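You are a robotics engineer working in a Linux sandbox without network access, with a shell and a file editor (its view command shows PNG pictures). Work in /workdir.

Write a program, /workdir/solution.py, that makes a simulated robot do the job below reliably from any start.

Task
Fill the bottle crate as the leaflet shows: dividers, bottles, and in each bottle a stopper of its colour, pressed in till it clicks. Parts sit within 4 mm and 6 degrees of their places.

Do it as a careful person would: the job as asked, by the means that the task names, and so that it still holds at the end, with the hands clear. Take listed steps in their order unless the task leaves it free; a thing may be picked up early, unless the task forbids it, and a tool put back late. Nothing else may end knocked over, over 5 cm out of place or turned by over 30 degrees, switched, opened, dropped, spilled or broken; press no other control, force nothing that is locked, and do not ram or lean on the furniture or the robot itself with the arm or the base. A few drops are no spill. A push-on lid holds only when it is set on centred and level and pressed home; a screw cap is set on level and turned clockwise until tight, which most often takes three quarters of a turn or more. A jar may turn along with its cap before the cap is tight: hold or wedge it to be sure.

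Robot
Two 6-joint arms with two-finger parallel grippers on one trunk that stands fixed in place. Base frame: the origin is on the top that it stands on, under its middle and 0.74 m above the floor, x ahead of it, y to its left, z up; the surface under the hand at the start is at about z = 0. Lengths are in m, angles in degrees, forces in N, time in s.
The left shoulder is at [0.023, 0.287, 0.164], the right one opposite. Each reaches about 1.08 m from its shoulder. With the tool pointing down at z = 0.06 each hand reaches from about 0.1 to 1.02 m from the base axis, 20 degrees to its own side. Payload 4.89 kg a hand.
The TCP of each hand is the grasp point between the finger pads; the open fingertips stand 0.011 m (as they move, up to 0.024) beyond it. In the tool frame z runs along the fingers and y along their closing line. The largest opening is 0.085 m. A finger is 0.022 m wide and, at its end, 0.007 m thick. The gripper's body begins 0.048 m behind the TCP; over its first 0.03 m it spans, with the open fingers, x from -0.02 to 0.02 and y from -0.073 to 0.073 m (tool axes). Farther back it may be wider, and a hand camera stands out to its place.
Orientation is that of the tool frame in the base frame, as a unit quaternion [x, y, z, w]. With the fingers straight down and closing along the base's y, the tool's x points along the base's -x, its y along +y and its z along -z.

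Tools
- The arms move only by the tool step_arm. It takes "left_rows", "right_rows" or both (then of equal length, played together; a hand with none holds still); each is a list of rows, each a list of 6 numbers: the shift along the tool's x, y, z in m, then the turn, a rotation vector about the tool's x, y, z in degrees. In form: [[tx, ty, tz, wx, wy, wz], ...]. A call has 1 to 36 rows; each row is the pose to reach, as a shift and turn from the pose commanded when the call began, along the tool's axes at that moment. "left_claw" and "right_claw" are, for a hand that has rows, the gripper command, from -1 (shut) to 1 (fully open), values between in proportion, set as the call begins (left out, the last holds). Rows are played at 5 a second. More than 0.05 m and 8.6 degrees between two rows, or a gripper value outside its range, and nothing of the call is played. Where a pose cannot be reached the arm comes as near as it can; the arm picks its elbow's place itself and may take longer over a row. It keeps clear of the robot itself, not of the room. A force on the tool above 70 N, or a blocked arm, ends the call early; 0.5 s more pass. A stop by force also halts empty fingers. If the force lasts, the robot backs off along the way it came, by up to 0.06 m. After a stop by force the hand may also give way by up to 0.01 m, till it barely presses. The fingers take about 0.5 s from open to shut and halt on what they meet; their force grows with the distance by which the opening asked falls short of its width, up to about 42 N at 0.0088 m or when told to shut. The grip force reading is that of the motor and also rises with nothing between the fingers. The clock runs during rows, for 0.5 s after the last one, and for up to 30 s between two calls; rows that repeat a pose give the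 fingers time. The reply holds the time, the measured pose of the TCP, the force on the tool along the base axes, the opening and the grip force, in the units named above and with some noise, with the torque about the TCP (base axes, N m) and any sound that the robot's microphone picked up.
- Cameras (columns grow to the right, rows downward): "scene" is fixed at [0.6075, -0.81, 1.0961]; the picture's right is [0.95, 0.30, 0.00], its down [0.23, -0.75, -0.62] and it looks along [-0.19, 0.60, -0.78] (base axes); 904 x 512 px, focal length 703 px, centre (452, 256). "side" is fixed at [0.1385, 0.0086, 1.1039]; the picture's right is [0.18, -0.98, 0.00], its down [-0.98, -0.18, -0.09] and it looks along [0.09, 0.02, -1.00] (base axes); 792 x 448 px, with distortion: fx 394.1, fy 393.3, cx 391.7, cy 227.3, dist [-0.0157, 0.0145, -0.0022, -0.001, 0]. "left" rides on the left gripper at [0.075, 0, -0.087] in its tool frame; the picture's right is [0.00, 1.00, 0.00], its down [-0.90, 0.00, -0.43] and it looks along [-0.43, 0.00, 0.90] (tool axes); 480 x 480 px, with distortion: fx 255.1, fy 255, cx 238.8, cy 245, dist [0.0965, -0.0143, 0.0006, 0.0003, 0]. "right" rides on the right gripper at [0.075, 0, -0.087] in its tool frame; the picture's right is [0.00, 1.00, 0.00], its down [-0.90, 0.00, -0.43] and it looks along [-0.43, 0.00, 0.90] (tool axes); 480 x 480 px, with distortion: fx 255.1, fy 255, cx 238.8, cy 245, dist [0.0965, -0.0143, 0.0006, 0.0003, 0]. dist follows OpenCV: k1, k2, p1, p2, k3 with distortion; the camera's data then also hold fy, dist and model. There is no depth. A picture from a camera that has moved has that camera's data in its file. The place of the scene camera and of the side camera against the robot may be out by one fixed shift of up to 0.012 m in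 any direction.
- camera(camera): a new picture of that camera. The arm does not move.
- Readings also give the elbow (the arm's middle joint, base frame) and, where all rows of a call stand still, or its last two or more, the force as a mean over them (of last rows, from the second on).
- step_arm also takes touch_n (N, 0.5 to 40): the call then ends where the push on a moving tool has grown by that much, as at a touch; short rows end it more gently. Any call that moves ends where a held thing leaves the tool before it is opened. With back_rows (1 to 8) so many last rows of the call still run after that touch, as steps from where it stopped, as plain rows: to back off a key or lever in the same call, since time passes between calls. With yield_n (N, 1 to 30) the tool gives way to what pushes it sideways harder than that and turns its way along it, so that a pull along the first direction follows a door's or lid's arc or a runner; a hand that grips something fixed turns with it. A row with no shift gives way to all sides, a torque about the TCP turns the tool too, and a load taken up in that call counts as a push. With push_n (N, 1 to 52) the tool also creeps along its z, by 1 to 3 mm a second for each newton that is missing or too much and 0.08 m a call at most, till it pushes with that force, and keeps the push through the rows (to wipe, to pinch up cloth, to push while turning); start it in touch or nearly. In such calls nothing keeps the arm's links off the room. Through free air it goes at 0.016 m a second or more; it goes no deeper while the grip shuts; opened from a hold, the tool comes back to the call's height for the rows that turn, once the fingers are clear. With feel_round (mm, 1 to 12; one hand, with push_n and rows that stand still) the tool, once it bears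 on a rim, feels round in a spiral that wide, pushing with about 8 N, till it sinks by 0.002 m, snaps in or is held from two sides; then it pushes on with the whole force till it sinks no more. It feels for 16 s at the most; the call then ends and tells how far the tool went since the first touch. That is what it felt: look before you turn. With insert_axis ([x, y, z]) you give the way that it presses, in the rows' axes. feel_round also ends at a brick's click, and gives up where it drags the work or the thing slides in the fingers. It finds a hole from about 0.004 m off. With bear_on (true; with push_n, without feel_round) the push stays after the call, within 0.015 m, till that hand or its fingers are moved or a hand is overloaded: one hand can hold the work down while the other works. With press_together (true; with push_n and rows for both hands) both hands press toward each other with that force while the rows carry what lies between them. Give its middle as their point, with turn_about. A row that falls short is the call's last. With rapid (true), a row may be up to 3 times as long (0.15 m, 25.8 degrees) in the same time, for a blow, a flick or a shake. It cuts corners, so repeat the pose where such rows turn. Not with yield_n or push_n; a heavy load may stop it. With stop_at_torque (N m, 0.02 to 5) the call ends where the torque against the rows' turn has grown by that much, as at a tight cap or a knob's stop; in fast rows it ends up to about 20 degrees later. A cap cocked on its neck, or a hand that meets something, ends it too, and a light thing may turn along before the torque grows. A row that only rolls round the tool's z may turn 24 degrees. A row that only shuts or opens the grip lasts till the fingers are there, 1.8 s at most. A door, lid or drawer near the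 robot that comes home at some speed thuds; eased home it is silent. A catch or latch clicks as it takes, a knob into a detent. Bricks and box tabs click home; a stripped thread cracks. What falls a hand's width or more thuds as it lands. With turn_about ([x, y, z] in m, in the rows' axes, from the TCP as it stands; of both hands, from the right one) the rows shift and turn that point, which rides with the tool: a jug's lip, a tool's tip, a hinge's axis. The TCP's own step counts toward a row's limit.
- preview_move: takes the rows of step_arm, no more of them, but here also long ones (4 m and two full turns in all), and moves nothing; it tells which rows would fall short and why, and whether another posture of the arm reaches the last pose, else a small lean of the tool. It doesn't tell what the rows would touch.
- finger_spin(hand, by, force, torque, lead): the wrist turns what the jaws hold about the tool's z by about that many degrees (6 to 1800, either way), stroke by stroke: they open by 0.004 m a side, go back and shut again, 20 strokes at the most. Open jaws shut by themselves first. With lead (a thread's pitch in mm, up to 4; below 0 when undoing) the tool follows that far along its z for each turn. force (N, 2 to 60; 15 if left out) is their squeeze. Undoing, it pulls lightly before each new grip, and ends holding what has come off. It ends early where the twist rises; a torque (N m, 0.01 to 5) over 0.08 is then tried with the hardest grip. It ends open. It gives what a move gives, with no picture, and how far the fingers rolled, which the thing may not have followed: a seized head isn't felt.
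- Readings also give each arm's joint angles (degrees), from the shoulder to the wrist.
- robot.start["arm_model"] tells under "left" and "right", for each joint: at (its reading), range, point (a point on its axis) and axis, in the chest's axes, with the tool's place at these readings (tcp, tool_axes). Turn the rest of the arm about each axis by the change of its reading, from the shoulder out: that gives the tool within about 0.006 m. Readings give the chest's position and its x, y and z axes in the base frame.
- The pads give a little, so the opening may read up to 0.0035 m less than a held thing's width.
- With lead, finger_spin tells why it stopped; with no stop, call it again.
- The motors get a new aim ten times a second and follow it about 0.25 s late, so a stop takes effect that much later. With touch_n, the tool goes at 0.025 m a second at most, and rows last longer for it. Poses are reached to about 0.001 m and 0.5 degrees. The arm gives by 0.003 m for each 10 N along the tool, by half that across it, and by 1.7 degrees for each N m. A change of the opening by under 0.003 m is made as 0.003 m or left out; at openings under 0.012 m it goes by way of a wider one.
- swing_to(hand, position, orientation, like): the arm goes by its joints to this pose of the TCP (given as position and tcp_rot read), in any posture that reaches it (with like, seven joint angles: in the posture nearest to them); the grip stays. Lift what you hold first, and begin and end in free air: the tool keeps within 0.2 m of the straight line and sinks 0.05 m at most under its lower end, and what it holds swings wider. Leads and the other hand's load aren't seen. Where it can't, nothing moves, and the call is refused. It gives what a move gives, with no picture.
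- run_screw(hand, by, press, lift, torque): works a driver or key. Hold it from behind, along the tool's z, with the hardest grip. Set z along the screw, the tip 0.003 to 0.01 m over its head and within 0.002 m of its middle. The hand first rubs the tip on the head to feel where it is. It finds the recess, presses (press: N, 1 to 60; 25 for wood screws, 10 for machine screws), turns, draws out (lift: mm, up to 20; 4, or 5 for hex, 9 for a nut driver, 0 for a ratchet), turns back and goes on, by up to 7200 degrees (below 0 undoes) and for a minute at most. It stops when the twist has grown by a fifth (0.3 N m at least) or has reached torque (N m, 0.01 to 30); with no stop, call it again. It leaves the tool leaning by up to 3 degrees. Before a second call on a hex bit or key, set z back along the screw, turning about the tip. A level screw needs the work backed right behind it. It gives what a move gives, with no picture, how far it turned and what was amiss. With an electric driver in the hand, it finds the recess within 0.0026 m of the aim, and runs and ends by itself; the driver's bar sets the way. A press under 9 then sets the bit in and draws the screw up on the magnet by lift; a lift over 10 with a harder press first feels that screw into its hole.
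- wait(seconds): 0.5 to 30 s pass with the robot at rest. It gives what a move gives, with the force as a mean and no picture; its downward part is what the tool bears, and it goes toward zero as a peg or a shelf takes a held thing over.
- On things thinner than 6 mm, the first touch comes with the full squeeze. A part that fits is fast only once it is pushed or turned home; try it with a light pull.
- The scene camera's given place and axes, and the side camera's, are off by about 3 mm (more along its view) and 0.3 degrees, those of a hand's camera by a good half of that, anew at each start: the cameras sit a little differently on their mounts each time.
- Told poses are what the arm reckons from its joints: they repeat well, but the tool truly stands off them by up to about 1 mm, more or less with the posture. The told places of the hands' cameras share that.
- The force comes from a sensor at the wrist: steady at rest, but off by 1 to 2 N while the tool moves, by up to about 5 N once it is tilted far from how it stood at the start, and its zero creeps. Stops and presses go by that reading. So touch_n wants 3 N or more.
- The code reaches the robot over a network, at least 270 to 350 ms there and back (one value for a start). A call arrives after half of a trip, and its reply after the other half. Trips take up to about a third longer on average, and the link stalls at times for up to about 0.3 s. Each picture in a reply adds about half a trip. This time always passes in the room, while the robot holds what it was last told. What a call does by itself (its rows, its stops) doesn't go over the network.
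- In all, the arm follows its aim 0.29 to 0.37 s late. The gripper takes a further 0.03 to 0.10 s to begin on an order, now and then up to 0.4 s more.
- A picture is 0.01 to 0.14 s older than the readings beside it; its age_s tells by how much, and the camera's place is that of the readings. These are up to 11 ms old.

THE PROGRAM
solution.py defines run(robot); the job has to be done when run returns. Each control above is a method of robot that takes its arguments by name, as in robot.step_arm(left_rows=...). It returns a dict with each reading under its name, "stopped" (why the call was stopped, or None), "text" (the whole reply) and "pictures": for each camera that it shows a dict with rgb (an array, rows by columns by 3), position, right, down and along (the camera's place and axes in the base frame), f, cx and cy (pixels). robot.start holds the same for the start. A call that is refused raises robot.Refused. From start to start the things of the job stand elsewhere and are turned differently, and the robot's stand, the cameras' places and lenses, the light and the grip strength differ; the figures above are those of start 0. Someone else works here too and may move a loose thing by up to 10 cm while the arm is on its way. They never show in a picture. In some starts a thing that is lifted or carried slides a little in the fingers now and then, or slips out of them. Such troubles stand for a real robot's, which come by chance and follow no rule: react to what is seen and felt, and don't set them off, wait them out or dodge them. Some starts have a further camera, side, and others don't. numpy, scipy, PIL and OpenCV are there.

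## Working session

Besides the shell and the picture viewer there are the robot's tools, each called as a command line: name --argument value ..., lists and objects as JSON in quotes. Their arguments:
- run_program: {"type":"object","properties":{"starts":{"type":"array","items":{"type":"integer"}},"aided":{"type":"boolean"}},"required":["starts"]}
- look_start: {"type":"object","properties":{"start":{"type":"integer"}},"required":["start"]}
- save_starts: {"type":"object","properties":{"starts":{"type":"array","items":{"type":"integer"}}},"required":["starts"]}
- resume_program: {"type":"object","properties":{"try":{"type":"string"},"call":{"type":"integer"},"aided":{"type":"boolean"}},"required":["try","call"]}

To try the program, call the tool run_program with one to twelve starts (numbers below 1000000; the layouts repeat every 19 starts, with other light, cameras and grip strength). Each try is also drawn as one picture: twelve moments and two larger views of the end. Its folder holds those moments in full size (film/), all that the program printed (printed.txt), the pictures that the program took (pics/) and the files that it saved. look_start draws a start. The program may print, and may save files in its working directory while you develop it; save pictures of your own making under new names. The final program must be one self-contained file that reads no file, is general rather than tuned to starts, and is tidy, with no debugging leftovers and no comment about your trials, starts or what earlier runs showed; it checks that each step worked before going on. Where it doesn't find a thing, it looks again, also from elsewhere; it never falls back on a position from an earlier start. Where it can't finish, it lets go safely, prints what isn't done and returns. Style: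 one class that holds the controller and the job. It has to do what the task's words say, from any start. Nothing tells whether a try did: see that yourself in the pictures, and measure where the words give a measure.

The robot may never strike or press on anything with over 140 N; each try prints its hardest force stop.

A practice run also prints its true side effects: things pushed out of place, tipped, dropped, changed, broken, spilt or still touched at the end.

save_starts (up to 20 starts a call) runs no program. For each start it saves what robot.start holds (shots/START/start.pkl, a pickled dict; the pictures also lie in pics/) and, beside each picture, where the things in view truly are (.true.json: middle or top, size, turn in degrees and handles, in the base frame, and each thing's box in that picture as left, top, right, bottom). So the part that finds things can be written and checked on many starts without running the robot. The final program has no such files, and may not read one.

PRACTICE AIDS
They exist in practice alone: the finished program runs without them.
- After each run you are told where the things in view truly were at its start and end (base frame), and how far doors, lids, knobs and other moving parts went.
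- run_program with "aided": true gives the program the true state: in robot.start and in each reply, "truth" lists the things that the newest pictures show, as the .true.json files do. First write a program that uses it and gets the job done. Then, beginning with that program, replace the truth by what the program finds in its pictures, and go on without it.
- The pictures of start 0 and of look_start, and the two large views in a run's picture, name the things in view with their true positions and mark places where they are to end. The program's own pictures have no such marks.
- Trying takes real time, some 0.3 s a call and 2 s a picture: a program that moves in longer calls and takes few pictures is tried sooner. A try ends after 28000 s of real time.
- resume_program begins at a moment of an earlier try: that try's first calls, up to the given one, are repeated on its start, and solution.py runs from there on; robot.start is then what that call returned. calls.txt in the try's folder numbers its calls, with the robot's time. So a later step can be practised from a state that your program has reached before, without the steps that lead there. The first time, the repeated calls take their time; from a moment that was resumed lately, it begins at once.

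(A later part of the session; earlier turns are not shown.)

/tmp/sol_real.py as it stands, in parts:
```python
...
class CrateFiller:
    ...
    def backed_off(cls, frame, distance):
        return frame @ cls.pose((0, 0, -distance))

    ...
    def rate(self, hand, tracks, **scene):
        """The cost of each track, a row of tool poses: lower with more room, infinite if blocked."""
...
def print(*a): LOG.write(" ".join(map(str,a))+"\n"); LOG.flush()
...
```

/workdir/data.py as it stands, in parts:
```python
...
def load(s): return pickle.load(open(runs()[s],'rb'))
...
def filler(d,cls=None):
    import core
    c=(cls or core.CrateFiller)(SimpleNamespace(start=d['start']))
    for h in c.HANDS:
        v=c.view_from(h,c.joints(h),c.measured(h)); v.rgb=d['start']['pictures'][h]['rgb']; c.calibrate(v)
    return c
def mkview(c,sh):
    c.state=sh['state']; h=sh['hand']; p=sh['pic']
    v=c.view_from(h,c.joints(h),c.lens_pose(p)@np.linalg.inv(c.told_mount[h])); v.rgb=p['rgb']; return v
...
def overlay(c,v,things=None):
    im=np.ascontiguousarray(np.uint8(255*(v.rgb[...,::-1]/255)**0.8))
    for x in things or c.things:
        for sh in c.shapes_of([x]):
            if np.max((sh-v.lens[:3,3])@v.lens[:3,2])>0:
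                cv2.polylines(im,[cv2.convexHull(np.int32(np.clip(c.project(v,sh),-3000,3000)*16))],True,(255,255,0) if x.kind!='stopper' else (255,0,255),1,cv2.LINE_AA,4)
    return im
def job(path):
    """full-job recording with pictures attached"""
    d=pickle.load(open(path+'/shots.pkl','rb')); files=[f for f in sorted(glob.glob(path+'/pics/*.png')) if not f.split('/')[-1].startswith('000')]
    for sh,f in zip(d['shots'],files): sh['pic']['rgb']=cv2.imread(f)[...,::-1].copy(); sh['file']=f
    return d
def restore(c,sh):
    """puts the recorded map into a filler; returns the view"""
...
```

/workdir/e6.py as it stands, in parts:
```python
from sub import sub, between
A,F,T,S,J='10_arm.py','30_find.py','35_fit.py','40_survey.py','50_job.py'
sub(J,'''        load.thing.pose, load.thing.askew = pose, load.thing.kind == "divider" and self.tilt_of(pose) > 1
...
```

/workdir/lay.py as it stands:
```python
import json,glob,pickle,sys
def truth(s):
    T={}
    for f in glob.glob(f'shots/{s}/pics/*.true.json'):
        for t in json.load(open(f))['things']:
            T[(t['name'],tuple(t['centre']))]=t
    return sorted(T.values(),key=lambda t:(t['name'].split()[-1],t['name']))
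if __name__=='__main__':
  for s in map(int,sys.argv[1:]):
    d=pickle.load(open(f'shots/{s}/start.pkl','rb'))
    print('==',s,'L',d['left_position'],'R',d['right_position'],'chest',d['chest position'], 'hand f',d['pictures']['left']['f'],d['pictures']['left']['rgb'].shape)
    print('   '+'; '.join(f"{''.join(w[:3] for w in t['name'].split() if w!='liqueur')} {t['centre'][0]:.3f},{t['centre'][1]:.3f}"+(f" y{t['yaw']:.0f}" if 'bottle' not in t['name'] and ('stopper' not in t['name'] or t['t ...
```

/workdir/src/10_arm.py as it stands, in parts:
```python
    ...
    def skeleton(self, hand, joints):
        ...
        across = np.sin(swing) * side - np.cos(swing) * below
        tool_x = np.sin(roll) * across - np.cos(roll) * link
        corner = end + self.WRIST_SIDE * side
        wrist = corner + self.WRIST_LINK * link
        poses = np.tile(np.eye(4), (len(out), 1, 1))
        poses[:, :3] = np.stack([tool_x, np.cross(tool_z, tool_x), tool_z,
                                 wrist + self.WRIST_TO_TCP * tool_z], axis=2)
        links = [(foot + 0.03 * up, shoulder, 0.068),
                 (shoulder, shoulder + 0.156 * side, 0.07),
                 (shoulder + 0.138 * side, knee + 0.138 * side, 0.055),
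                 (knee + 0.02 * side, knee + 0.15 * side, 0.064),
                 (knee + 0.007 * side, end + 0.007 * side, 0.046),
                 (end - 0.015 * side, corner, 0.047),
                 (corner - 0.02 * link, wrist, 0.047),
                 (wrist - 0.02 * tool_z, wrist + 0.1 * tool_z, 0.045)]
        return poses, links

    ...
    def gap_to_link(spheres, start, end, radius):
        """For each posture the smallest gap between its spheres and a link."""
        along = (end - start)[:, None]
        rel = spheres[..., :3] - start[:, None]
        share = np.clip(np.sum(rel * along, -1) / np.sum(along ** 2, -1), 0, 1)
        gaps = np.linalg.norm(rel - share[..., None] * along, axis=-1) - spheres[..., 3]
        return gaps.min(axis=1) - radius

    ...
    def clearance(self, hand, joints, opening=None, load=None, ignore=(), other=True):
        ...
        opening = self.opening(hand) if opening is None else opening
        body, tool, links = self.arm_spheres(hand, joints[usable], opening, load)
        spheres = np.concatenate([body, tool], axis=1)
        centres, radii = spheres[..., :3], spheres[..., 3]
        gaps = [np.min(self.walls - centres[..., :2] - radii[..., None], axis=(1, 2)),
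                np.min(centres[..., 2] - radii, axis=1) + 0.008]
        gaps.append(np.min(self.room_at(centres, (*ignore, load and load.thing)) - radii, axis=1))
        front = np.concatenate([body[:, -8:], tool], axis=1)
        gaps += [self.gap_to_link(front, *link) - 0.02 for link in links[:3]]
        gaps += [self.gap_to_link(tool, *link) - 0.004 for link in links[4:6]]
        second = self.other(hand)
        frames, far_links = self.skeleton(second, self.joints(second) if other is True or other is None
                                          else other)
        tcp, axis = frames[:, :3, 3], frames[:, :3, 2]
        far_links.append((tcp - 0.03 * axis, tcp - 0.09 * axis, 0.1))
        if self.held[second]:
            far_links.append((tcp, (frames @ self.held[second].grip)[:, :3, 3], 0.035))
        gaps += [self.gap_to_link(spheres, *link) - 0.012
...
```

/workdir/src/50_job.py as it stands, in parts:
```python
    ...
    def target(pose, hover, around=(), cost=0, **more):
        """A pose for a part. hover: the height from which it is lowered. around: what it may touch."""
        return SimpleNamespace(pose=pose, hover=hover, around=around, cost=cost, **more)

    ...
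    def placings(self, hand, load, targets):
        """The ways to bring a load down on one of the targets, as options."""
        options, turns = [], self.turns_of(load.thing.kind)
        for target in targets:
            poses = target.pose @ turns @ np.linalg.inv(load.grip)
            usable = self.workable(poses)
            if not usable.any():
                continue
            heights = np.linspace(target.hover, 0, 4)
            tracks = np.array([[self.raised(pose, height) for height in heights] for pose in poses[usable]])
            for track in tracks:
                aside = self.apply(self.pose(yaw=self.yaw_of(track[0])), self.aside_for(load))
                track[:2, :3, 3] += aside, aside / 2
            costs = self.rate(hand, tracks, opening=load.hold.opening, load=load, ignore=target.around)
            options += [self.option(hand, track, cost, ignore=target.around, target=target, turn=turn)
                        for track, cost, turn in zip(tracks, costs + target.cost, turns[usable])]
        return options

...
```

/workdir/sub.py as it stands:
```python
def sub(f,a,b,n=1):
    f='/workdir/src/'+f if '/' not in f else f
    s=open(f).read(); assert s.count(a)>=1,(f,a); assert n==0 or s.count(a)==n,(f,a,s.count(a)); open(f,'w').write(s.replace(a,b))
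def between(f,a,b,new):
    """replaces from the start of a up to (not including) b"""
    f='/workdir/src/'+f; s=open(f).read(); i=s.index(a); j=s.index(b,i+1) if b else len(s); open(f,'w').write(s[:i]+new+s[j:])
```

```bash
cd /workdir && python3 - <<'EOF'
import pickle,glob,collections
R=pickle.load(open(sorted(glob.glob('runs/*/self.pkl'))[-1],'rb')); by=collections.defaultdict(list)
for q,G,ok in R:
    k=min(G,key=G.get); by[k].append((round(G[k]*1e3),ok))
for k,v in sorted(by.items()): print(k,' '.join(f"{g}{'' if ok else 'X'}" for g,ok in sorted(v)))
EOF
```

```text
l3-m2 -4 1X 3X 5X 5 8 14 14 17X 19X 20X 24X 26X 27X 28X 30X 33X 35 38 39X 39X 39X
l4-m2 -4X -3X -2X -2X -1X 0X 2X 9X 11X 11X 13X 17X 18X 21X 23X 23X 23X 25X 26X 32X 34X 38X
l5-m2 15 39
l6-m0 -1X
l6-m1 -4 -1 -1 -1 5X 6X 7 10 11X 12 14X 16X 16 17 17 22X 24X 25X 28 33X 35 37
l6-m2 -5 -5 -4 -4 -3 -2X 5 5 8X 8X 10X 13X 18 22X 22 23 27X 27 28 28 30X 36X
l6-m3 11 17 17 23 25X 27X 28X 29X 33X 33 35 35 37X 39
l7-l4 0X 18 21 24 27 28 28 28 29 30 32 33 34 34 36 36 36 37 37 37 38 40
l7-m1 -4 0 7 10 16 16 18 35 37
l7-m2 -4 -2 0 2 4 4 9 11 12 12 12 14 15 20 24 26 27 31 32 34 35 39
l7-m3 19 30 37
tool-l0 1X 2X 3X 4X 8X 9X 9X 9X 15 16 17 18 21 22X 22 29 33 35X 36 38 39
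tool-l1 -3X 1 6 8X 9X 9X 12X 13 18 18 20 22 22 29 31 32 32 34 35 36 37 38
tool-l2 -4 -3 -2X 3 6X 8 13 13 19 20 21 22 22 23 28 32 34 34 34 37 37 39
tool-l4 10 13X 16 17X 19 21 21 23 23 26 27 28X 30 30 32 33X 34 34 36 37 37 39
tool-l5 1 3X 4X 6 9 12X 18 19 19 20 22 25 27X 28 29X 29 30 34 37X 37 38 39X
tool-m0 -4 3 12 14 23X 38 38
tool-m1 -5 -3 -1 11 14 14 14 14 14 17X 17 18 20 23 26 28 28 31 32 33 37 39
tool-m2 -4 3X 3 7X 8 9 11 11 14X 17 17 21 23 24 26 27 28 30 33 34 37 39
```

```bash
cd /workdir && python3 - <<'EOF'
import pickle,glob,collections,numpy as np
R=pickle.load(open(sorted(glob.glob('runs/*/self.pkl'))[-1],'rb'))
K=list(R[0][1]); G=np.array([[g[k] for k in K] for _,g,_ in R]); ok=np.array([o for *_,o in R])
print('refused',(~ok).sum(),'of',len(ok))
# per pair: smallest gap among accepted, and how many refused it would explain
thr=G[ok].min(0); left=~ok
for _ in range(14):
    n=((G<thr)&left[:,None]).sum(0); i=n.argmax()
    if n[i]==0: break
    print(K[i],'min accepted %.0f'%(thr[i]*1e3),'explains',n[i],np.sort(G[left&(G[:,i]<thr[i]),i]*1e3).round()[-6:]); left=left&~(G[:,i]<thr[i])
print('left',left.sum())
for j in np.where(left)[0]: o=np.argsort(G[j])[:3]; print(R[j][0].round(),[(K[i],round(G[j,i]*1e3)) for i in o])
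EOF
```

```text
refused 96 of 321
l4-m2 min accepted 34 explains 21 [23. 23. 25. 26. 32. 34.]
tool-l0 min accepted 15 explains 10 [ 8.  9.  9.  9. 14. 14.]
l4-m3 min accepted 117 explains 8 [ 77.  96.  98.  99. 100. 110.]
l3-m0 min accepted 216 explains 3 [ 75. 179. 200.]
l4-m0 min accepted 124 explains 3 [61. 71. 84.]
l7-l4 min accepted 18 explains 2 [ 0. 14.]
tool-l1 min accepted 1 explains 1 [-3.]
l2-m3 min accepted 85 explains 1 [85.]
left 47
[ 78.  46.  49. 114. 103. 155.] [('l3-m2', 17), ('l2-m2', 35), ('tool-l5', 57)]
[ 16.  16. 122. 180. 157.  81.] [('tool-l5', 4), ('tool-l4', 8), ('l7-l4', 22)]
[ 71.  47.  40.  91.  96. -92.] [('l3-m2', 33), ('l2-m2', 53), ('tool-l5', 59)]
[ 87.  28.  87. 102. 132. 100.] [('tool-l5', 39), ('tool-l4', 40), ('l7-l4', 47)]
[ 74.  45.  78.  57. 120. -59.] [('l3-m2', 30), ('tool-l5', 40), ('tool-l4', 40)]
[  67.   51.   87.  177.  137. -164.] [('tool-l5', 37), ('l7-l4', 41), ('tool-l4', 43)]
[ 89.  34.  80.  60. 118. 108.] [('tool-m2', 14), ('tool-m1', 48), ('tool-l5', 51)]
[  70.   46.   75.  147.  155. -151.] [('tool-l5', 12), ('tool-l4', 18), ('l7-l4', 23)]
[76. 51. 21. 70. 71. 46.] [('l3-m2', 3), ('l2-m2', 23), ('tool-l5', 59)]
[  77.   41.   40.   76.   92. -117.] [('l3-m2', 39), ('l2-m2', 57), ('tool-l5', 59)]
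[ 72.  44.  81. 135.  88.  80.] [('l3-m2', 39), ('l2-m2', 59), ('tool-l5', 59)]
[ 75.  33.  82.  69. 106. -59.] [('tool-m1', 17), ('tool-l5', 56), ('l7-l4', 67)]
[ 81.  44.  76.  94. 122.  69.] [('l3-m2', 24), ('l2-m2', 40), ('tool-l5', 48)]
[ 72.  58.  27.  73.  80. 143.] [('l3-m2', 5), ('l2-m2', 26), ('tool-l5', 59)]
[ 76.  23.  87.  97. 136. 158.] [('tool-l5', 29), ('tool-l4', 30), ('l7-l4', 42)]
[   4.   36.  125.  172.  157. -138.] [('tool-l5', 3), ('tool-l4', 11), ('l7-l4', 22)]
[  74.   46.   77.   80.  137. -104.] [('l3-m2', 26), ('tool-l5', 37), ('tool-l4', 41)]
[  79.   43.   54.   99.   86. -100.] [('l3-m2', 28), ('l2-m2', 45), ('tool-l5', 59)]
[ 82.  45.  86. 199. 101.  92.] [('l3-m2', 19), ('l2-m2', 34), ('tool-l5', 58)]
[69. 55. 49. 94. 95. 68.] [('l3-m2', 27), ('l2-m2', 47), ('tool-l5', 59)]
[ 79.  23. 104. 135.  97. -90.] [('l6-m2', 13), ('l5-m2', 29), ('tool-l5', 59)]
[-135.  -25.  133.   55.   96.  -69.] [('tool-l2', -2), ('tool-l1', 1), ('tool-l0', 48)]
[  88.   34.   94.  135.  110. -137.] [('l6-m2', 36), ('l4-m2', 53), ('l5-m2', 54)]
[ 79.  27.  77.  55.  92. -72.] [('tool-m2', 7), ('tool-l5', 59), ('tool-m1', 66)]
[ 87.  19.  88. 121. 104. 160.] [('l6-m2', 8), ('l5-m2', 27), ('tool-l5', 57)]
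[ -62.  -23.  133.   49.   70. -135.] [('tool-l2', 6), ('tool-l1', 8), ('tool-l5', 59)]
[ 66.  29. 121. 187.  72.  83.] [('l6-m1', 24), ('l6-m2', 37), ('l5-m1', 37)]
[ -57.  -21.  137.   68.  104. -161.] [('tool-l1', 9), ('tool-l0', 18), ('tool-l2', 32)]
[ -4. -28. 134.  57. 108. -97.] [('tool-l1', 8), ('tool-l0', 24), ('tool-l2', 46)]
[ 80.  29. 101. 180.  99.  13.] [('l6-m2', 30), ('l5-m2', 44), ('tool-l5', 59)]
[ 89.  27.  96. 142. 143.  91.] [('l6-m2', 10), ('l5-m2', 27), ('tool-l5', 29)]
[77. 33. 82. 60. 94.  3.] [('tool-m2', 3), ('tool-m1', 4), ('tool-m0', 31)]
[  87.   32.   96.  154.  120. -154.] [('l6-m2', 27), ('l5-m2', 44), ('tool-l5', 49)]
[ 77.  28. 105. 159.  79.   4.] [('l6-m2', 22), ('l5-m2', 39), ('tool-l5', 59)]
[ 65.  29. 122. 215.  40. 157.] [('l6-m1', 14), ('l5-m1', 32), ('l6-m2', 41)]
[  74.   15.  119.  170.   93. -130.] [('l6-m2', 8), ('l5-m2', 13), ('tool-l5', 59)]
[ 75.  19. 117. 169. 153.  58.] [('l6-m2', -2), ('tool-l5', 5), ('l5-m2', 6)]
[ 76.  44.  61.  32. 115. -52.] [('tool-l4', 28), ('l3-m2', 31), ('l2-m2', 50)]
[ 78.  22.  80.  44. 119. -16.] [('tool-l4', 33), ('tool-l5', 48), ('l7-l4', 58)]
[ -8.   4. 147. 105. 116.  48.] [('tool-l0', 35), ('tool-l1', 52), ('tool-l5', 52)]
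[ 69.  38. 107. 216. 106. 105.] [('l6-m1', 25), ('l5-m1', 42), ('tool-l5', 57)]
[ 70.  42. 106. 200.  72. 139.] [('l6-m1', 6), ('l5-m1', 23), ('l6-m0', 46)]
[ 64.  44. 111. 218.  50. -42.] [('l6-m1', 22), ('l5-m1', 28), ('l7-l4', 43)]
[  69.   33.   85.   62.   87. -116.] [('tool-m0', 23), ('tool-m1', 24), ('tool-m2', 50)]
[ 71.  44. 105. 209. 103.  36.] [('l6-m1', 11), ('l5-m1', 22), ('l6-m0', 37)]
[ 68.  46. 101. 167.  35. 128.] [('l6-m1', 33), ('l5-m1', 52), ('l3-m2', 53)]
[-125.   22.  138.   82.  113.   52.] [('tool-l0', 22), ('tool-l1', 46), ('tool-l5', 53)]
```

```bash
cd /workdir && cp -r src v/src_ctx10 && python3 - <<'EOF'
from sub import *
sub('10_arm.py','(shoulder, shoulder + 0.156 * side, 0.07),','(shoulder, shoulder + 0.138 * side, 0.082),')
sub('10_arm.py','(knee + 0.007 * side, end + 0.007 * side, 0.046),','(knee + 0.007 * side, end + 0.007 * side, 0.069),')
sub('10_arm.py','(end - 0.015 * side, corner, 0.047),','(end, corner, 0.047),')
sub('10_arm.py','''self.gap_to_link(front, *link) - 0.02 for link in links[:3]]
        gaps += [self.gap_to_link(tool, *link) - 0.004 for link in links[4:6]]''','''self.gap_to_link(front, *link) - 0.016 for link in links[:3]]
        gaps += [self.gap_to_link(tool, start, end, 0.051) for start, end, _ in links[4:6]]''')
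EOF
sed -n 20,40p src/20_view.py; ./fk 2>&1 | cut -c1-160
```

```text
    def view_from(self, hand, joints, tool):
        """What a hand's camera covers from a posture; free marks the pixels clear of the robot."""
        optics = self.robot.start["pictures"][hand]
        view = SimpleNamespace(hand=hand, tool=tool, lens=tool @ self.mount[hand], optics=optics)
        second = self.other(hand)
        links = self.arm_spheres(hand, joints, 0)[0][0, :-4]
        far = self.arm_spheres(second, self.joints(second), self.opening(second))
        mast = [(*self.apply(frame, np.multiply(half, (x, 0, z))), radius + half[1])
                for frame, half, radius in self.fixed_solids()[:3]
                for x in np.linspace(-1, 1, int(half[0] / 0.02) + 1)
                for z in np.linspace(-1, 1, int(half[2] / 0.015) + 1)]
        spheres = np.r_[links, far[0][0], far[1][0, :4], mast, [(*f, 0.085) for f in self.foot.values()]]
        turns = np.linspace(0, 2 * np.pi, 10, endpoint=False)[:, None, None]
        sight = spheres[:, :3] - view.lens[:3, 3]
        first = self.unit(np.cross(sight, view.lens[:3, 0]))
        rims = spheres[:, :3] + 1.15 * spheres[:, 3:] * (
            np.cos(turns) * first + np.sin(turns) * self.unit(np.cross(sight, first)))
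        ahead = sight @ view.lens[:3, 2] > 0.3 * np.linalg.norm(sight, axis=1)
        shapes = list(rims.transpose(1, 0, 2)[ahead])
        shapes += [self.apply(tool, shape) for shape in self.gripper_shapes(self.opening(hand))]
0 t 623.2 cpu 15 survey pics 0 mingap 0.015 put_down 0 []
1 t 645.2 cpu 16 survey pics 0 mingap 0.013 put_down 0 []
2 t 626.0 cpu 15 survey pics 0 mingap 0.011 put_down 0 []
3 t 637.4 cpu 22 survey pics 0 mingap -0.021 put_down 1 []
4 t 594.2 cpu 15 survey pics 0 mingap 0.011 put_down 0 []
5 t 604.8 cpu 13 survey pics 0 mingap 0.005 put_down 0 []
6 t 591.6 cpu 13 survey pics 0 mingap 0.015 put_down 0 []
7 t 599.2 cpu 14 survey pics 0 mingap 0.015 put_down 0 []
8 t 611.0 cpu 17 survey pics 0 mingap 0.009 put_down 0 []
9 t 589.2 cpu 15 survey pics 0 mingap 0.014 put_down 0 []
10 t 608.0 cpu 15 survey pics 0 mingap -0.010 put_down 0 []
11 t 600.0 cpu 17 survey pics 0 mingap 0.015 put_down 0 []
12 t 600.2 cpu 15 survey pics 0 mingap 0.014 put_down 0 []
13 t 606.0 cpu 16 survey pics 0 mingap 0.011 put_down 0 []
14 t 622.4 cpu 17 survey pics 0 mingap 0.010 put_down 0 []
15 t 590.2 cpu 16 survey pics 0 mingap -0.020 put_down 0 []
16 t 602.0 cpu 14 survey pics 0 mingap 0.014 put_down 0 []
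17 t 624.2 cpu 17 survey pics 0 mingap 0.014 put_down 0 []
18 t 598.4 cpu 16 survey pics 0 mingap 0.004 put_down 0 []
```

```bash
cd /workdir && sed -n 70,120p fake.py; ls fk_* fake_* /tmp/fk* 2>/dev/null | head
```

```text
    return T
if __name__=='__main__':
    import solution_fk as S
    for s in map(int,sys.argv[1:]):
        start=pickle.load(open(f'/workdir/shots/{s%19}/start.pkl','rb')); t0=time.process_time()
        S.LOG=open(f'/workdir/v/fake{s}.txt','w'); f=Fake(S,start,complete_truth(s)); c=S.run(f); L=open(f'/workdir/v/fake{s}.txt').read().split('\n')
        first=[i for i,l in enumerate(L) if l.startswith('STEP')]
        print(s,'t',c.state['t'],'cpu %.0f'%(time.process_time()-t0),'survey pics',sum('picture' in l for l in L[:first[0] if first else None]),'mingap %.3f'%f.mingap,'put_down',sum('put_down' in l for l in L),sorted({l for l in L if l.startswith(('Trying','Not done','CRASH'))}),flush=True)
```

```bash
cd /workdir && for s in 3 7 10 15; do echo == $s; grep -n -B3 -A1 HIT v/fake$s.txt | cut -c1-250; done
```

```text
== 3
339-    #252 t482.4 l n4 {} [0.3961, -0.42, 0.045] e [-0.1, 0.0, 0.0, -0.0, -0.0, -0.0] F [0.0, 0.0, 0.0] T [0.0, 0.0, 0.0] w 0.046 
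340-    #253 picture 42 left
341-  measure stopper [0.44, -0.42, 0.015] True
342:HIT left -0.021 nowalls -0.021 noother -0.007 [] [0.8  0.67] [[72.0, 71.0, 46.0, 145.0, 146.0, -122.0], [60.0, -20.0, 50.0, 30.0, 90.0, -122.0]]
343-    #256 t490.4 l n32 {} [0.0193, 0.2225, 0.6608] e [0.0, 0.0, 0.1, -0.0, -0.0, 0.0] F [0.0, 0.0, 0.0] T [0.0, 0.0, 0.0] w 0.046 
== 7
== 10
187-    #137 t266.2 r n3 {'right_claw': -1.0} [0.337, 0.056, 0.1481] e [-0.0, 0.0, 0.0, 0.0, 0.0, 0.0] F [0.0, 0.0, 0.0] T [0.0, 0.0, 0.0] w 0.03 
188-    #138 t267.6 r n2 {} [0.337, 0.056, 0.1681] e [-0.0, 0.0, 0.0, 0.0, 0.0, 0.0] F [0.0, 0.0, 0.0] T [0.0, 0.0, 0.0] w 0.03 
189-  insert
190:HIT right -0.01 nowalls -0.01 noother -0.01 ['bottle crate'] [0.8  0.62] [[46.0, 11.0, 105.0, 116.0, 90.0, -45.0], [24.0, -8.0, 111.0, 104.0, 90.0, -51.0]]
191-    #140 t272.8 r n21 {} [0.391, -0.122, 0.2501] e [0.0, -0.0, 0.0, 0.0, -0.0, 0.0] F [0.0, 0.0, 0.0] T [0.0, 0.0, 0.0] w 0.03 
== 15
117-    #87 t160.4 r n3 {'right_claw': -1.0} [0.232, 0.269, 0.1481] e [0.0, 0.0, 0.0, -0.0, 0.0, -0.0] F [0.0, 0.0, 0.0] T [0.0, 0.0, 0.0] w 0.03 
118-    #88 t161.8 r n2 {} [0.232, 0.269, 0.1681] e [0.0, 0.0, 0.0, -0.0, 0.0, -0.0] F [0.0, 0.0, 0.0] T [0.0, 0.0, 0.0] w 0.03 
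119-  insert
120:HIT left -0.014 nowalls -0.014 noother 0.055 [] [0.8  0.62] [[-0.0, -20.0, 50.0, 30.0, 90.0, -87.0], [30.0, -20.0, 50.0, 30.0, 90.0, -87.0]]
121-    #90 t164.0 l n6 {} [0.1235, 0.2286, 0.6609] e [-0.0, 0.1, -0.0, -0.0, -0.0, 0.0] F [0.0, 0.0, 0.0] T [0.0, 0.0, 0.0] w 0.085 
--
215-    #157 t298.2 r n3 {'right_claw': -1.0} [0.423, 0.046, 0.1481] e [0.0, -0.0, 0.0, -0.0, 0.0, 0.0] F [0.0, 0.0, 0.0] T [0.0, 0.0, 0.0] w 0.03 
216-    #158 t299.6 r n2 {} [0.423, 0.046, 0.1681] e [0.0, -0.0, 0.0, -0.0, 0.0, 0.0] F [0.0, 0.0, 0.0] T [0.0, 0.0, 0.0] w 0.03 
217-  insert
218:HIT right -0.02 nowalls -0.02 noother -0.02 ['bottle crate'] [0.8  0.62] [[39.0, 16.0, 98.0, 114.0, 90.0, -167.0], [28.0, -14.0, 117.0, 102.0, 90.0, -152.0]]
219-    #160 t304.8 r n21 {} [0.329, -0.122, 0.2501] e [-0.0, 0.0, 0.0, -0.0, 0.0, 0.0] F [0.0, 0.0, 0.0] T [0.0, 0.0, 0.0] w 0.03 
```

```bash
cd /workdir && python3 - <<'EOF'
from sub import *
sub('50_job.py','''            costs = self.rate(hand, tracks, opening=load.hold.opening, load=load, ignore=target.around)
''','''            scene = dict(opening=load.hold.opening, ignore=[load.thing, *target.around])
            costs = self.rate(hand, tracks, load=load, **scene)
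            costs[np.isinf(self.rate(hand, self.backed_off(tracks[:, -1:], load.hold.hover), **scene))] = np.inf
''')
EOF
awk 'length>110{print FILENAME": "FNR": "length}' src/[0-9]*.py
```

```text
src/50_job.py: 70: 112
```

```bash
cd /workdir && python3 - <<'EOF'
from sub import *
sub('50_job.py','''            costs[np.isinf(self.rate(hand, self.backed_off(tracks[:, -1:], load.hold.hover), **scene))] = np.inf
''','''            leaving = self.rate(hand, self.backed_off(tracks[:, -1:], load.hold.hover), **scene)
            costs[np.isinf(leaving)] = np.inf
''')
EOF
./fk 2>&1 | cut -c1-160; ./mk real lean; cat src/dev_lean_tail.py src/dev_drop_tail.py
```

```text
0 t 623.2 cpu 17 survey pics 0 mingap 0.015 put_down 0 []
1 t 645.2 cpu 19 survey pics 0 mingap 0.013 put_down 0 []
2 t 626.0 cpu 17 survey pics 0 mingap 0.011 put_down 0 []
3 t 644.6 cpu 28 survey pics 0 mingap 0.011 put_down 1 []
4 t 594.2 cpu 18 survey pics 0 mingap 0.011 put_down 0 []
5 t 604.8 cpu 16 survey pics 0 mingap 0.005 put_down 0 []
6 t 591.6 cpu 16 survey pics 0 mingap 0.015 put_down 0 []
7 t 599.2 cpu 17 survey pics 0 mingap 0.015 put_down 0 []
8 t 611.0 cpu 19 survey pics 0 mingap 0.009 put_down 0 []
9 t 589.2 cpu 17 survey pics 0 mingap 0.014 put_down 0 []
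10 t 608.0 cpu 17 survey pics 0 mingap -0.010 put_down 0 []
11 t 600.0 cpu 19 survey pics 0 mingap 0.015 put_down 0 []
12 t 600.2 cpu 17 survey pics 0 mingap 0.014 put_down 0 []
13 t 606.0 cpu 16 survey pics 0 mingap 0.011 put_down 0 []
14 t 622.4 cpu 17 survey pics 0 mingap 0.010 put_down 0 []
15 t 590.2 cpu 17 survey pics 0 mingap -0.020 put_down 0 []
16 t 602.0 cpu 15 survey pics 0 mingap 0.014 put_down 0 []
17 t 624.2 cpu 17 survey pics 0 mingap 0.014 put_down 0 []
18 t 598.4 cpu 16 survey pics 0 mingap 0.004 put_down 0 []
class Lean(Real):
    want=0
    def grasps(s,part,targets,direct=False):
        os=super().grasps(part,targets,direct)
        if part.kind=='stopper' and direct:
            for o in os: o.cost+=abs(o.hold.lean-s.want)/5
        return os
    def complete(s,seat):
        if seat.kind=='stopper': s.want={0:30,30:45,45:15,15:-30,-30:-45,-45:30}[s.want]; print('WANT',s.want)
        return super().complete(seat)
CLS=Lean
class Drop(Real):
    ODDS=dict(divider=1,bottle=.5,stopper=.5); due=None; armed=False
    def complete(s,seat):
        if not hasattr(s,'rng'): s.rng=np.random.default_rng(int(s.robot.start['pictures']['left']['rgb'].sum()))
        s.armed=s.rng.uniform()<s.ODDS[seat.kind]; ok=super().complete(seat)
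        if not ok: s.withdraw()
        return ok or not any(s.held.values())
    def play(s,hand,poses,opening=None,**k):
        if s.held[hand] and s.armed and not k:
            if s.due is None: s.due=int(s.rng.integers(2,14))
            if s.due<len(poses):
                n,s.due,s.armed=s.due,None,False; L=s.held[hand]
                if n: super().play(hand,poses[:n])
                print('DROP',L.thing.kind,r3((s.aim[hand]@L.grip)[:3,3]))
                super().play(hand,poses[n:n+1],L.hold.width+.008); return super().play(hand,[s.aim[hand]]*3,0)
            s.due-=len(poses)
        return super().play(hand,poses,opening,**k)
CLS=Drop
```

run_program --starts '[41,51,54,55,56,57]' --aided true

```text
start 41: the program ran to its end; ended at 741 s after 339 calls; force stops 0; side effects: none; picture: runs/039_start41/film.png
truly, at the start (base frame, m): slotted divider middle [0.415, -0.205, 0.044], turned 9.0 degrees; slotted divider middle [0.424, -0.261, 0.044], turned 9.0 degrees; cream liqueur bottle middle [0.332, 0.193, 0.075], turned 10.0 degrees; cream liqueur bottle middle [0.398, 0.319, 0.075], turned 125.0 degrees; red liqueur bottle middle [0.188, -0.002, 0.075], turned -19.0 degrees; red liqueur bottle middle [0.5, 0.101, 0.075], turned 72.0 degrees; green liqueur bottle middle [0.218, 0.11, 0.075], turned 38.0 degrees; green liqueur bottle middle [0.207, 0.3, 0.075], turned -61.0 degrees; cream stopper middle [0.337, -0.333, 0.015], turned 99.0 degrees; cream stopper middle [0.385, -0.478, 0.015], turned -125.0 degrees; red stopper middle [0.342, -0.184, 0.015], turned -169.0 degrees; red stopper middle [0.155, -0.069, 0.015], turned 5.0 degrees; green stopper middle [0.2, -0.388, 0.015], turned -123.0 degrees; green stopper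 middle [0.483, -0.109, 0.015], turned -160.0 degrees; bottle crate middle [0.36, -0.01, 0.035], turned -90.0 degrees; leaflet middle [0.648, 0.144, 0.133], turned -91.0 degrees
truly, at the end (base frame, m): slotted divider middle [0.363, 0.022, 0.04], turned 0.0 degrees; slotted divider middle [0.364, -0.04, 0.04], turned 0.0 degrees; cream liqueur bottle middle [0.395, 0.054, 0.083], turned -9.0 degrees; cream liqueur bottle middle [0.331, 0.053, 0.083], turned 85.0 degrees; red liqueur bottle middle [0.393, -0.01, 0.083], turned 48.0 degrees; red liqueur bottle middle [0.332, -0.008, 0.083], turned 53.0 degrees; green liqueur bottle middle [0.395, -0.071, 0.083], turned 37.0 degrees; green liqueur bottle middle [0.332, -0.073, 0.083], turned -127.0 degrees; cream stopper middle [0.395, 0.054, 0.159], turned 125.0 degrees; cream stopper middle [0.331, 0.053, 0.159], turned 21.0 degrees; red stopper middle [0.332, -0.008, 0.159], turned 20.0 degrees; red stopper middle [0.393, -0.01, 0.159], turned -6.0 degrees; green stopper middle [0.332, -0.073, 0.159], turned -157.0 degrees; green stopper middle [0.395, -0.071, 0.159], turned -170.0 degrees; bottle crate middle [0.363, -0.009, 0.035], turned -90.0 degrees; divider rack middle [0.42, -0.232, 0.013], turned 9.0 degrees

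start 51: the program ran to its end; ended at 723 s after 337 calls; force stops 0; side effects: none; picture: runs/039_start51/film.png
truly, at the start (base frame, m): slotted divider middle [0.565, -0.182, 0.044], turned 8.0 degrees; slotted divider middle [0.573, -0.238, 0.044], turned 8.0 degrees; cream liqueur bottle middle [0.19, 0.062, 0.075], turned -122.0 degrees; cream liqueur bottle middle [0.127, 0.176, 0.075], turned -72.0 degrees; red liqueur bottle middle [0.246, 0.343, 0.075], turned 44.0 degrees; red liqueur bottle middle [0.497, 0.219, 0.075], turned -93.0 degrees; green liqueur bottle middle [0.403, 0.143, 0.075], turned -31.0 degrees; green liqueur bottle middle [0.486, 0.428, 0.075], turned -68.0 degrees; cream stopper middle [0.443, -0.418, 0.015], turned -138.0 degrees; cream stopper middle [0.222, -0.07, 0.015], turned 164.0 degrees; red stopper middle [0.474, -0.286, 0.015], turned -111.0 degrees; red stopper middle [0.264, -0.177, 0.013], turned -110.0 degrees; green stopper middle [0.116, -0.127, 0.015], turned 145.0 degrees; green stopper middle [0.393, -0.165, 0.015], turned 152.0 degrees; leaflet middle [0.655, 0.116, 0.133], turned -92.0 degrees; divider rack middle [0.569, -0.21, 0.013], turned 8.0 degrees
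truly, at the end (base frame, m): slotted divider middle [0.359, 0.021, 0.04], turned 0.0 degrees; slotted divider middle [0.36, -0.042, 0.04], turned 0.0 degrees; cream liqueur bottle middle [0.389, 0.053, 0.083], turned -135.0 degrees; cream liqueur bottle middle [0.329, 0.051, 0.083], turned -91.0 degrees; red liqueur bottle middle [0.33, -0.012, 0.083], turned 21.0 degrees; red liqueur bottle middle [0.392, -0.011, 0.083], turned -82.0 degrees; green liqueur bottle middle [0.391, -0.074, 0.083], turned -54.0 degrees; green liqueur bottle middle [0.328, -0.071, 0.083], turned -132.0 degrees; cream stopper middle [0.329, 0.051, 0.159], turned -134.0 degrees; cream stopper middle [0.389, 0.053, 0.159], turned 155.0 degrees; red stopper middle [0.392, -0.011, 0.159], turned -99.0 degrees; red stopper middle [0.33, -0.012, 0.159], turned -117.0 degrees; green stopper middle [0.391, -0.074, 0.159], turned -132.0 degrees; green stopper middle [0.328, -0.071, 0.159], turned 120.0 degrees; bottle crate middle [0.359, -0.01, 0.035], turned -90.0 degrees

start 54: the program ran to its end; ended at 692 s after 323 calls; force stops 0; side effects: none; picture: runs/039_start54/film.png
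truly, at the start (base frame, m): slotted divider middle [0.468, -0.188, 0.044], turned -15.0 degrees; slotted divider middle [0.454, -0.242, 0.044], turned -15.0 degrees; cream liqueur bottle middle [0.229, 0.034, 0.075], turned 104.0 degrees; cream liqueur bottle middle [0.436, 0.27, 0.075], turned 7.0 degrees; red liqueur bottle middle [0.411, 0.376, 0.075], turned 179.0 degrees; red liqueur bottle middle [0.495, 0.112, 0.075], turned -127.0 degrees; green liqueur bottle middle [0.523, 0.374, 0.075], turned -53.0 degrees; green liqueur bottle middle [0.127, 0.08, 0.075], turned 167.0 degrees; cream stopper middle [0.324, -0.161, 0.015], turned 78.0 degrees; cream stopper middle [0.44, -0.44, 0.015], turned 26.0 degrees; red stopper middle [0.198, -0.064, 0.015], turned 101.0 degrees; red stopper middle [0.119, -0.251, 0.015], turned -15.0 degrees; green stopper middle [0.412, -0.334, 0.015], turned -99.0 degrees; green stopper middle [0.589, -0.178, 0.015], turned -178.0 degrees; leaflet middle [0.658, 0.095, 0.133], turned -91.0 degrees; divider rack middle [0.461, -0.215, 0.013], turned -15.0 degrees
truly, at the end (base frame, m): slotted divider middle [0.365, 0.021, 0.04], turned -180.0 degrees; slotted divider middle [0.365, -0.041, 0.04], turned 0.0 degrees; cream liqueur bottle middle [0.397, 0.052, 0.083], turned 131.0 degrees; cream liqueur bottle middle [0.337, 0.051, 0.083], turned -33.0 degrees; red liqueur bottle middle [0.336, -0.01, 0.083], turned 125.0 degrees; red liqueur bottle middle [0.399, -0.01, 0.083], turned -113.0 degrees; green liqueur bottle middle [0.335, -0.073, 0.083], turned -99.0 degrees; green liqueur bottle middle [0.398, -0.072, 0.083], turned -178.0 degrees; cream stopper middle [0.337, 0.051, 0.159], turned 165.0 degrees; cream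 stopper middle [0.397, 0.052, 0.159], turned 58.0 degrees; red stopper middle [0.399, -0.01, 0.159], turned 91.0 degrees; red stopper middle [0.336, -0.01, 0.159], turned 27.0 degrees; green stopper middle [0.398, -0.072, 0.159], turned -134.0 degrees; green stopper middle [0.335, -0.073, 0.159], turned -159.0 degrees; bottle crate middle [0.366, -0.01, 0.035], turned -90.0 degrees; divider rack middle [0.461, -0.215, 0.013], turned -15.0 degrees

start 55: the program ran to its end; ended at 762 s after 350 calls; force stops 0; side effects: none; picture: runs/039_start55/film.png
truly, at the start (base frame, m): slotted divider middle [0.48, -0.128, 0.044], turned 3.0 degrees; slotted divider middle [0.483, -0.184, 0.044], turned 3.0 degrees; cream liqueur bottle middle [0.185, 0.179, 0.075], turned 88.0 degrees; cream liqueur bottle middle [0.424, 0.271, 0.075], turned 89.0 degrees; red liqueur bottle middle [0.381, 0.434, 0.075], turned -75.0 degrees; red liqueur bottle middle [0.472, 0.372, 0.075], turned -94.0 degrees; green liqueur bottle middle [0.433, 0.546, 0.075], turned 149.0 degrees; green liqueur bottle middle [0.214, 0.314, 0.075], turned -179.0 degrees; cream stopper middle [0.298, -0.317, 0.015], turned 176.0 degrees; cream stopper middle [0.469, 0.016, 0.015], turned 131.0 degrees; red stopper middle [0.19, -0.14, 0.015], turned -63.0 degrees; red stopper middle [0.089, -0.243, 0.015], turned -1.0 degrees; green stopper middle [0.217, -0.061, 0.015], turned -4.0 degrees; green stopper middle [0.15, -0.245, 0.015], turned 101.0 degrees; bottle crate middle [0.36, 0.09, 0.035], turned -90.0 degrees; divider rack middle [0.481, -0.156, 0.013], turned 3.0 degrees
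truly, at the end (base frame, m): slotted divider middle [0.36, 0.12, 0.04], turned 0.0 degrees; slotted divider middle [0.36, 0.058, 0.04], turned 0.0 degrees; cream liqueur bottle middle [0.39, 0.153, 0.083], turned 96.0 degrees; cream liqueur bottle middle [0.33, 0.15, 0.083], turned 60.0 degrees; red liqueur bottle middle [0.328, 0.089, 0.083], turned -132.0 degrees; red liqueur bottle middle [0.392, 0.089, 0.083], turned -162.0 degrees; green liqueur bottle middle [0.327, 0.028, 0.083], turned 59.0 degrees; green liqueur bottle middle [0.39, 0.029, 0.083], turned 132.0 degrees; cream stopper middle [0.33, 0.15, 0.159], turned -123.0 degrees; cream stopper middle [0.39, 0.153, 0.159], turned 148.0 degrees; red stopper middle [0.328, 0.089, 0.159], turned -73.0 degrees; red stopper middle [0.392, 0.089, 0.159], turned 63.0 degrees; green stopper middle [0.39, 0.029, 0.159], turned 76.0 degrees; green stopper middle [0.327, 0.028, 0.159], turned 129.0 degrees; bottle crate middle [0.36, 0.09, 0.035], turned -90.0 degrees; stopper block middle [0.314, -0.185, 0.01], turned -90.0 degrees

start 56: the program ran to its end; ended at 785 s after 368 calls; force stops 0; side effects: none; picture: runs/039_start56/film.png
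truly, at the start (base frame, m): slotted divider middle [0.522, -0.279, 0.044], turned -8.0 degrees; slotted divider middle [0.513, -0.334, 0.044], turned -8.0 degrees; cream liqueur bottle middle [0.505, -0.045, 0.075], turned -49.0 degrees; cream liqueur bottle middle [0.345, 0.142, 0.075], turned 18.0 degrees; red liqueur bottle middle [0.435, 0.309, 0.075], turned -28.0 degrees; red liqueur bottle middle [0.459, 0.057, 0.075], turned 159.0 degrees; green liqueur bottle middle [0.482, -0.164, 0.075], turned -163.0 degrees; green liqueur bottle middle [0.222, 0.07, 0.075], turned -19.0 degrees; cream stopper middle [0.656, -0.304, 0.015], turned -143.0 degrees; cream stopper middle [0.206, -0.044, 0.015], turned 92.0 degrees; red stopper middle [0.387, -0.526, 0.015], turned 69.0 degrees; red stopper middle [0.185, -0.244, 0.015], turned 121.0 degrees; green stopper middle [0.44, -0.449, 0.015], turned -69.0 degrees; green stopper middle [0.106, -0.27, 0.015], turned 137.0 degrees; leaflet middle [0.667, 0.028, 0.133], turned -90.0 degrees; stopper block middle [0.314, -0.385, 0.01], turned -90.0 degrees
truly, at the end (base frame, m): slotted divider middle [0.363, -0.079, 0.04], turned 0.0 degrees; slotted divider middle [0.363, -0.141, 0.04], turned -1.0 degrees; cream liqueur bottle middle [0.394, -0.05, 0.083], turned -46.0 degrees; cream liqueur bottle middle [0.333, -0.047, 0.083], turned 1.0 degrees; red liqueur bottle middle [0.333, -0.111, 0.083], turned -70.0 degrees; red liqueur bottle middle [0.396, -0.11, 0.083], turned 124.0 degrees; green liqueur bottle middle [0.395, -0.173, 0.083], turned -163.0 degrees; green liqueur bottle middle [0.334, -0.171, 0.083], turned -51.0 degrees; cream stopper middle [0.333, -0.047, 0.159], turned -64.0 degrees; cream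 stopper middle [0.394, -0.05, 0.159], turned 132.0 degrees; red stopper middle [0.333, -0.111, 0.159], turned -138.0 degrees; red stopper middle [0.396, -0.11, 0.159], turned 146.0 degrees; green stopper middle [0.395, -0.173, 0.159], turned -130.0 degrees; green stopper middle [0.334, -0.171, 0.159], turned 132.0 degrees; bottle crate middle [0.363, -0.11, 0.035], turned -90.0 degrees

start 57: the program ran to its end; ended at 727 s after 334 calls; force stops 0; side effects: none; picture: runs/039_start57/film.png
truly, at the start (base frame, m): slotted divider middle [0.569, -0.204, 0.044], turned -28.0 degrees; slotted divider middle [0.543, -0.254, 0.044], turned -28.0 degrees; cream liqueur bottle middle [0.354, 0.149, 0.075], turned -31.0 degrees; cream liqueur bottle middle [0.482, 0.241, 0.075], turned -45.0 degrees; red liqueur bottle middle [0.185, 0.103, 0.075], turned 0.0 degrees; red liqueur bottle middle [0.518, -0.087, 0.075], turned 8.0 degrees; green liqueur bottle middle [0.096, 0.117, 0.075], turned 156.0 degrees; green liqueur bottle middle [0.196, 0.394, 0.075], turned 75.0 degrees; cream stopper middle [0.161, -0.057, 0.015], turned 79.0 degrees; cream stopper middle [0.157, -0.165, 0.015], turned -65.0 degrees; red stopper middle [0.362, -0.148, 0.015], turned -15.0 degrees; red stopper middle [0.28, -0.414, 0.013], turned 177.0 degrees; green stopper middle [0.434, -0.353, 0.015], turned -148.0 degrees; green stopper middle [0.136, -0.109, 0.015], turned -95.0 degrees; leaflet middle [0.674, 0.11, 0.133], turned -90.0 degrees; bottle crate middle [0.36, -0.01, 0.035], turned -90.0 degrees
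truly, at the end (base frame, m): slotted divider middle [0.36, 0.021, 0.04], turned 0.0 degrees; slotted divider middle [0.36, -0.041, 0.04], turned 0.0 degrees; cream liqueur bottle middle [0.392, 0.051, 0.083], turned -41.0 degrees; cream liqueur bottle middle [0.328, 0.052, 0.083], turned -49.0 degrees; red liqueur bottle middle [0.391, -0.011, 0.083], turned -64.0 degrees; red liqueur bottle middle [0.329, -0.012, 0.083], turned 24.0 degrees; green liqueur bottle middle [0.392, -0.072, 0.083], turned 117.0 degrees; green liqueur bottle middle [0.33, -0.07, 0.083], turned 35.0 degrees; cream stopper middle [0.328, 0.052, 0.159], turned 176.0 degrees; cream stopper middle [0.392, 0.051, 0.159], turned -42.0 degrees; red stopper middle [0.391, -0.011, 0.159], turned 13.0 degrees; red stopper middle [0.329, -0.012, 0.159], turned -56.0 degrees; green stopper middle [0.33, -0.07, 0.159], turned 32.0 degrees; green stopper middle [0.392, -0.072, 0.159], turned -112.0 degrees; bottle crate middle [0.36, -0.01, 0.035], turned -90.0 degrees
```

```bash
cd /workdir; ./sumup 039; grep -c PREVIEW runs/039*/log.txt | tr '\n' ' '
```

```text
== 039_start41 snaps 6 thuds 0 leant 0 puts 1 END t 740.1 cpu 67 The crate is filled.
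== 039_start51 snaps 6 thuds 0 leant 0 puts 0 END t 722.7 cpu 60 The crate is filled.
== 039_start54 snaps 6 thuds 0 leant 0 puts 0 END t 691.9 cpu 55 The crate is filled.
      1    the stopper does not show where it should be.
== 039_start55 snaps 6 thuds 0 leant 0 puts 0 END t 762.0 cpu 63 The crate is filled.
      1    the stopper does not show where it should be.
      1    no stopper can be reached.
== 039_start56 snaps 6 thuds 0 leant 0 puts 0 END t 784.2 cpu 67 The crate is filled.
      4    the stopper does not show where it should be.
== 039_start57 snaps 6 thuds 0 leant 0 puts 0 END t 726.6 cpu 57 The crate is filled.
runs/039_start41/log.txt:0 runs/039_start51/log.txt:0 runs/039_start54/log.txt:0 runs/039_start55/log.txt:0 runs/039_start56/log.txt:0 runs/039_start57/log.txt:0 
```

```bash
cd /workdir && for s in 54 55 56; do ./story runs/039_start$s "" 900 | cut -c1-260; done; grep -n -B6 -A6 "does not show" runs/039_start56/log.txt | grep -v " t[0-9]" | cut -c1-170; grep -n -B12 -A10 "can be reached" runs/039_start55/log.txt | cut -c1-170
```

```text
stopper cream:  Pls30 !stopper does not show. Prs30 ins press => True
END t 691.9 cpu 55
stopper cream:  Prs30 !stopper does not show. Prs30 ins press => True
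stopper cream:  Pls17 DRAG !no stopper can be reached. Prs60 ins press => True
END t 762.0 cpu 63
stopper cream:  Prs30 !stopper does not show. Prs30 !stopper does not show. Pls30 ins press => True
stopper green:  Prs45 !stopper does not show. Prs45 !stopper does not show. Prs45 ins press => True
END t 784.2 cpu 67
234-WANT 30
235-STEP stopper cream [-0.062, 0.031] cpu 34
237-  pick right stopper [0.657, -0.306] lean 30 cost 1.36
238-    #176 picture 32 right
239-  measure stopper#68 False share 0.45 moved [0.0, 0.0, 0.0] err [1.5, -1.9, -0.0] tilt 0.0/0
240:Trying again: the stopper does not show where it should be.
244-  pick right stopper [0.658, -0.306] lean 30 cost 1.32
245-    #181 picture 33 right
246-  measure stopper#68 False share 0.45 moved [0.0, 0.0, 0.0] err [1.3, -1.7, -0.0] tilt 0.0/0
247:Trying again: the stopper does not show where it should be.
252-  pick left stopper [0.206, -0.044] lean 30 cost 1.71
253-    #189 picture 34 left
--
376-STEP stopper green [0.062, 0.031] cpu 57
379-  pick right stopper [0.107, -0.27] lean 45 cost 2.28
380-    #292 picture 47 right
381-  measure stopper#163 False share 0.00 moved [0.0, 0.0, 0.0] err [1.1, 0.4, -0.0] tilt 0.0/0
382:Trying again: the stopper does not show where it should be.
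386-  pick right stopper [0.107, -0.27] lean 45 cost 2.29
387-    #297 picture 48 right
388-  measure stopper#163 False share 0.00 moved [0.0, 0.0, 0.0] err [1.1, 0.4, -0.0] tilt 0.0/0
389:Trying again: the stopper does not show where it should be.
394-  pick right stopper [0.441, -0.45] lean 45 cost 2.51
395-    #304 picture 49 right
275-    #205 picture 36 left
276-  measure stopper#640 True share 0.77 moved [-27.8, -4.3, 8.5] err [-1.6, -0.5, 0.0] tilt 90.0/90
277-  drag stopper [0.228, -0.284, 0.015]
278-    #207 t455.5 l n5 {'left_claw': 0.13} [0.2481, -0.2944, 0.0713] e [-0.7, -1.1, 0.5, 0.3, -0.1, 0.3] F [-0.4, -0.6, 0.0] T [0.08, -0.07, 0.01] w 0.0493 
279-    #208 t459.3 l n14 {'touch_n': 4} [0.2483, -0.2942, 0.031] e [-0.4, -1.1, 0.8, 0.4, -0.0, 0.3] F [0.0, 0.4, 0.3] T [-0.05, 0.01, 0.02] w 0.0493 
280-    #209 t461.1 l n3 {'left_claw': -1.0} [0.2483, -0.2942, 0.0312] e [-0.4, -1.1, 0.6, 0.4, -0.0, -0.0] F [0.2, 0.2, 0.5] T [-0.02, 0.04, 0.01] w 0.0297 
281-    #210 t464.7 l n13 {'touch_n': 8} [0.2569, -0.3434, 0.0337] e [-0.5, -1.2, 1.1, 0.3, 0.0, -0.0] F [0.3, 0.6, 0.2] T [-0.09, 0.06, -0.01] w 0.0297 
282-    #211 t466.5 l n3 {'left_claw': 0.13} [0.2568, -0.3434, 0.0338] e [-0.5, -1.2, 1.0, 0.3, 0.0, -0.0] F [0.2, 0.6, 0.4] T [-0.09, 0.04, 0.0] w 0.0479 
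283-    #212 t468.2 l n4 {'left_claw': 0.18} [0.2567, -0.3434, 0.0943] e [-0.6, -1.3, 0.5, 0.3, 0.0, -0.0] F [-0.5, -0.1, 0.2] T [0.02, -0.05, -0.02] w 0.0512 
284-    #213 picture 37 left
285-      gone cream stopper#640 [0.228, -0.284] notruth
286-      new cream stopper#744 [0.244, -0.334]  err [-1.4, -1.2, -0.0] tilt 90.0/90 
287:Trying again: no stopper can be reached.
288-    #214 t471.1 l n3 {'left_claw': 0.53} [0.2567, -0.3434, 0.0939] e [-0.6, -1.3, 0.9, 0.3, 0.0, -0.0] F [-0.4, 0.0, 0.1] T [0.01, -0.04, -0.01] w 0.0652 
289-    #215 t472.2 l n1 {} [0.2567, -0.3434, 0.0939] e [-0.6, -1.3, 0.9, 0.3, 0.0, -0.0] F [-0.5, 0.0, 0.2] T [0.01, -0.05, -0.01] w 0.0652 
290-    #218 t479.1 l n22 {} [0.0193, 0.2224, 0.6612] e [-0.1, 0.1, -0.3, 0.1, -0.1, 0.0] F [0.3, 0.0, 0.2] T [0.02, 0.02, 0.0] w 0.0652 
291-    #220 t484.9 r n22 {'right_claw': 0.08} [0.3165, -0.376, 0.0508] e [-0.1, -1.0, 0.3, -0.2, 0.2, 0.0] F [-0.2, -3.2, -0.8] T [0.29, -0.1, -0.34] w 0.0465 
292-  pick right stopper [0.244, -0.334] lean 60 cost 17.57
293-    #221 picture 38 right
294-  measure stopper#744 True share 0.79 moved [1.0, -0.3, 0.0] err [0.1, -0.5, 0.0] tilt 90.0/90
295-    #222 t488.4 r n1 {} [0.3062, -0.3679, 0.0425] e [-0.4, -0.3, -0.0, 0.1, 0.2, -0.2] F [-0.7, -3.3, -1.1] T [0.31, -0.11, -0.38] w 0.0465 
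296-    #223 t490.9 r n8 {'touch_n': 5} [0.2769, -0.3515, 0.024] e [0.3, -0.7, -0.3, 0.1, 0.2, -0.2] F [-0.2, -3.6, -0.8] T [0.32, -0.1, -0.37] w 0.0465 
297-    #224 t492.8 r n3 {'right_claw': -1.0} [0.277, -0.3515, 0.024] e [0.3, -0.6, -0.4, 0.1, 0.2, -0.2] F [-0.2, -3.5, -0.4] T [0.34, -0.1, -0.37] w 0.0297 
```

```bash
cd /workdir && export OMP_NUM_THREADS=1 && cat > t_view.py <<'EOF'
import sys
from data import *
path=sys.argv[1]; d=job(path); c=filler(d); ims=[]
for i in map(int,sys.argv[2:]):
    sh=d['shots'][i]; restore(c,sh); v=mkview(c,sh); im=overlay(c,v); im[~v.free]=im[~v.free]//2+np.uint8([60,0,0]); ims.append(cv2.resize(im,None,fx=1.5,fy=1.5))
cv2.imwrite('/tmp/a.png',np.hstack(ims))
EOF
python3 t_view.py runs/039_start56 32 47
```

```text
(no output)
```

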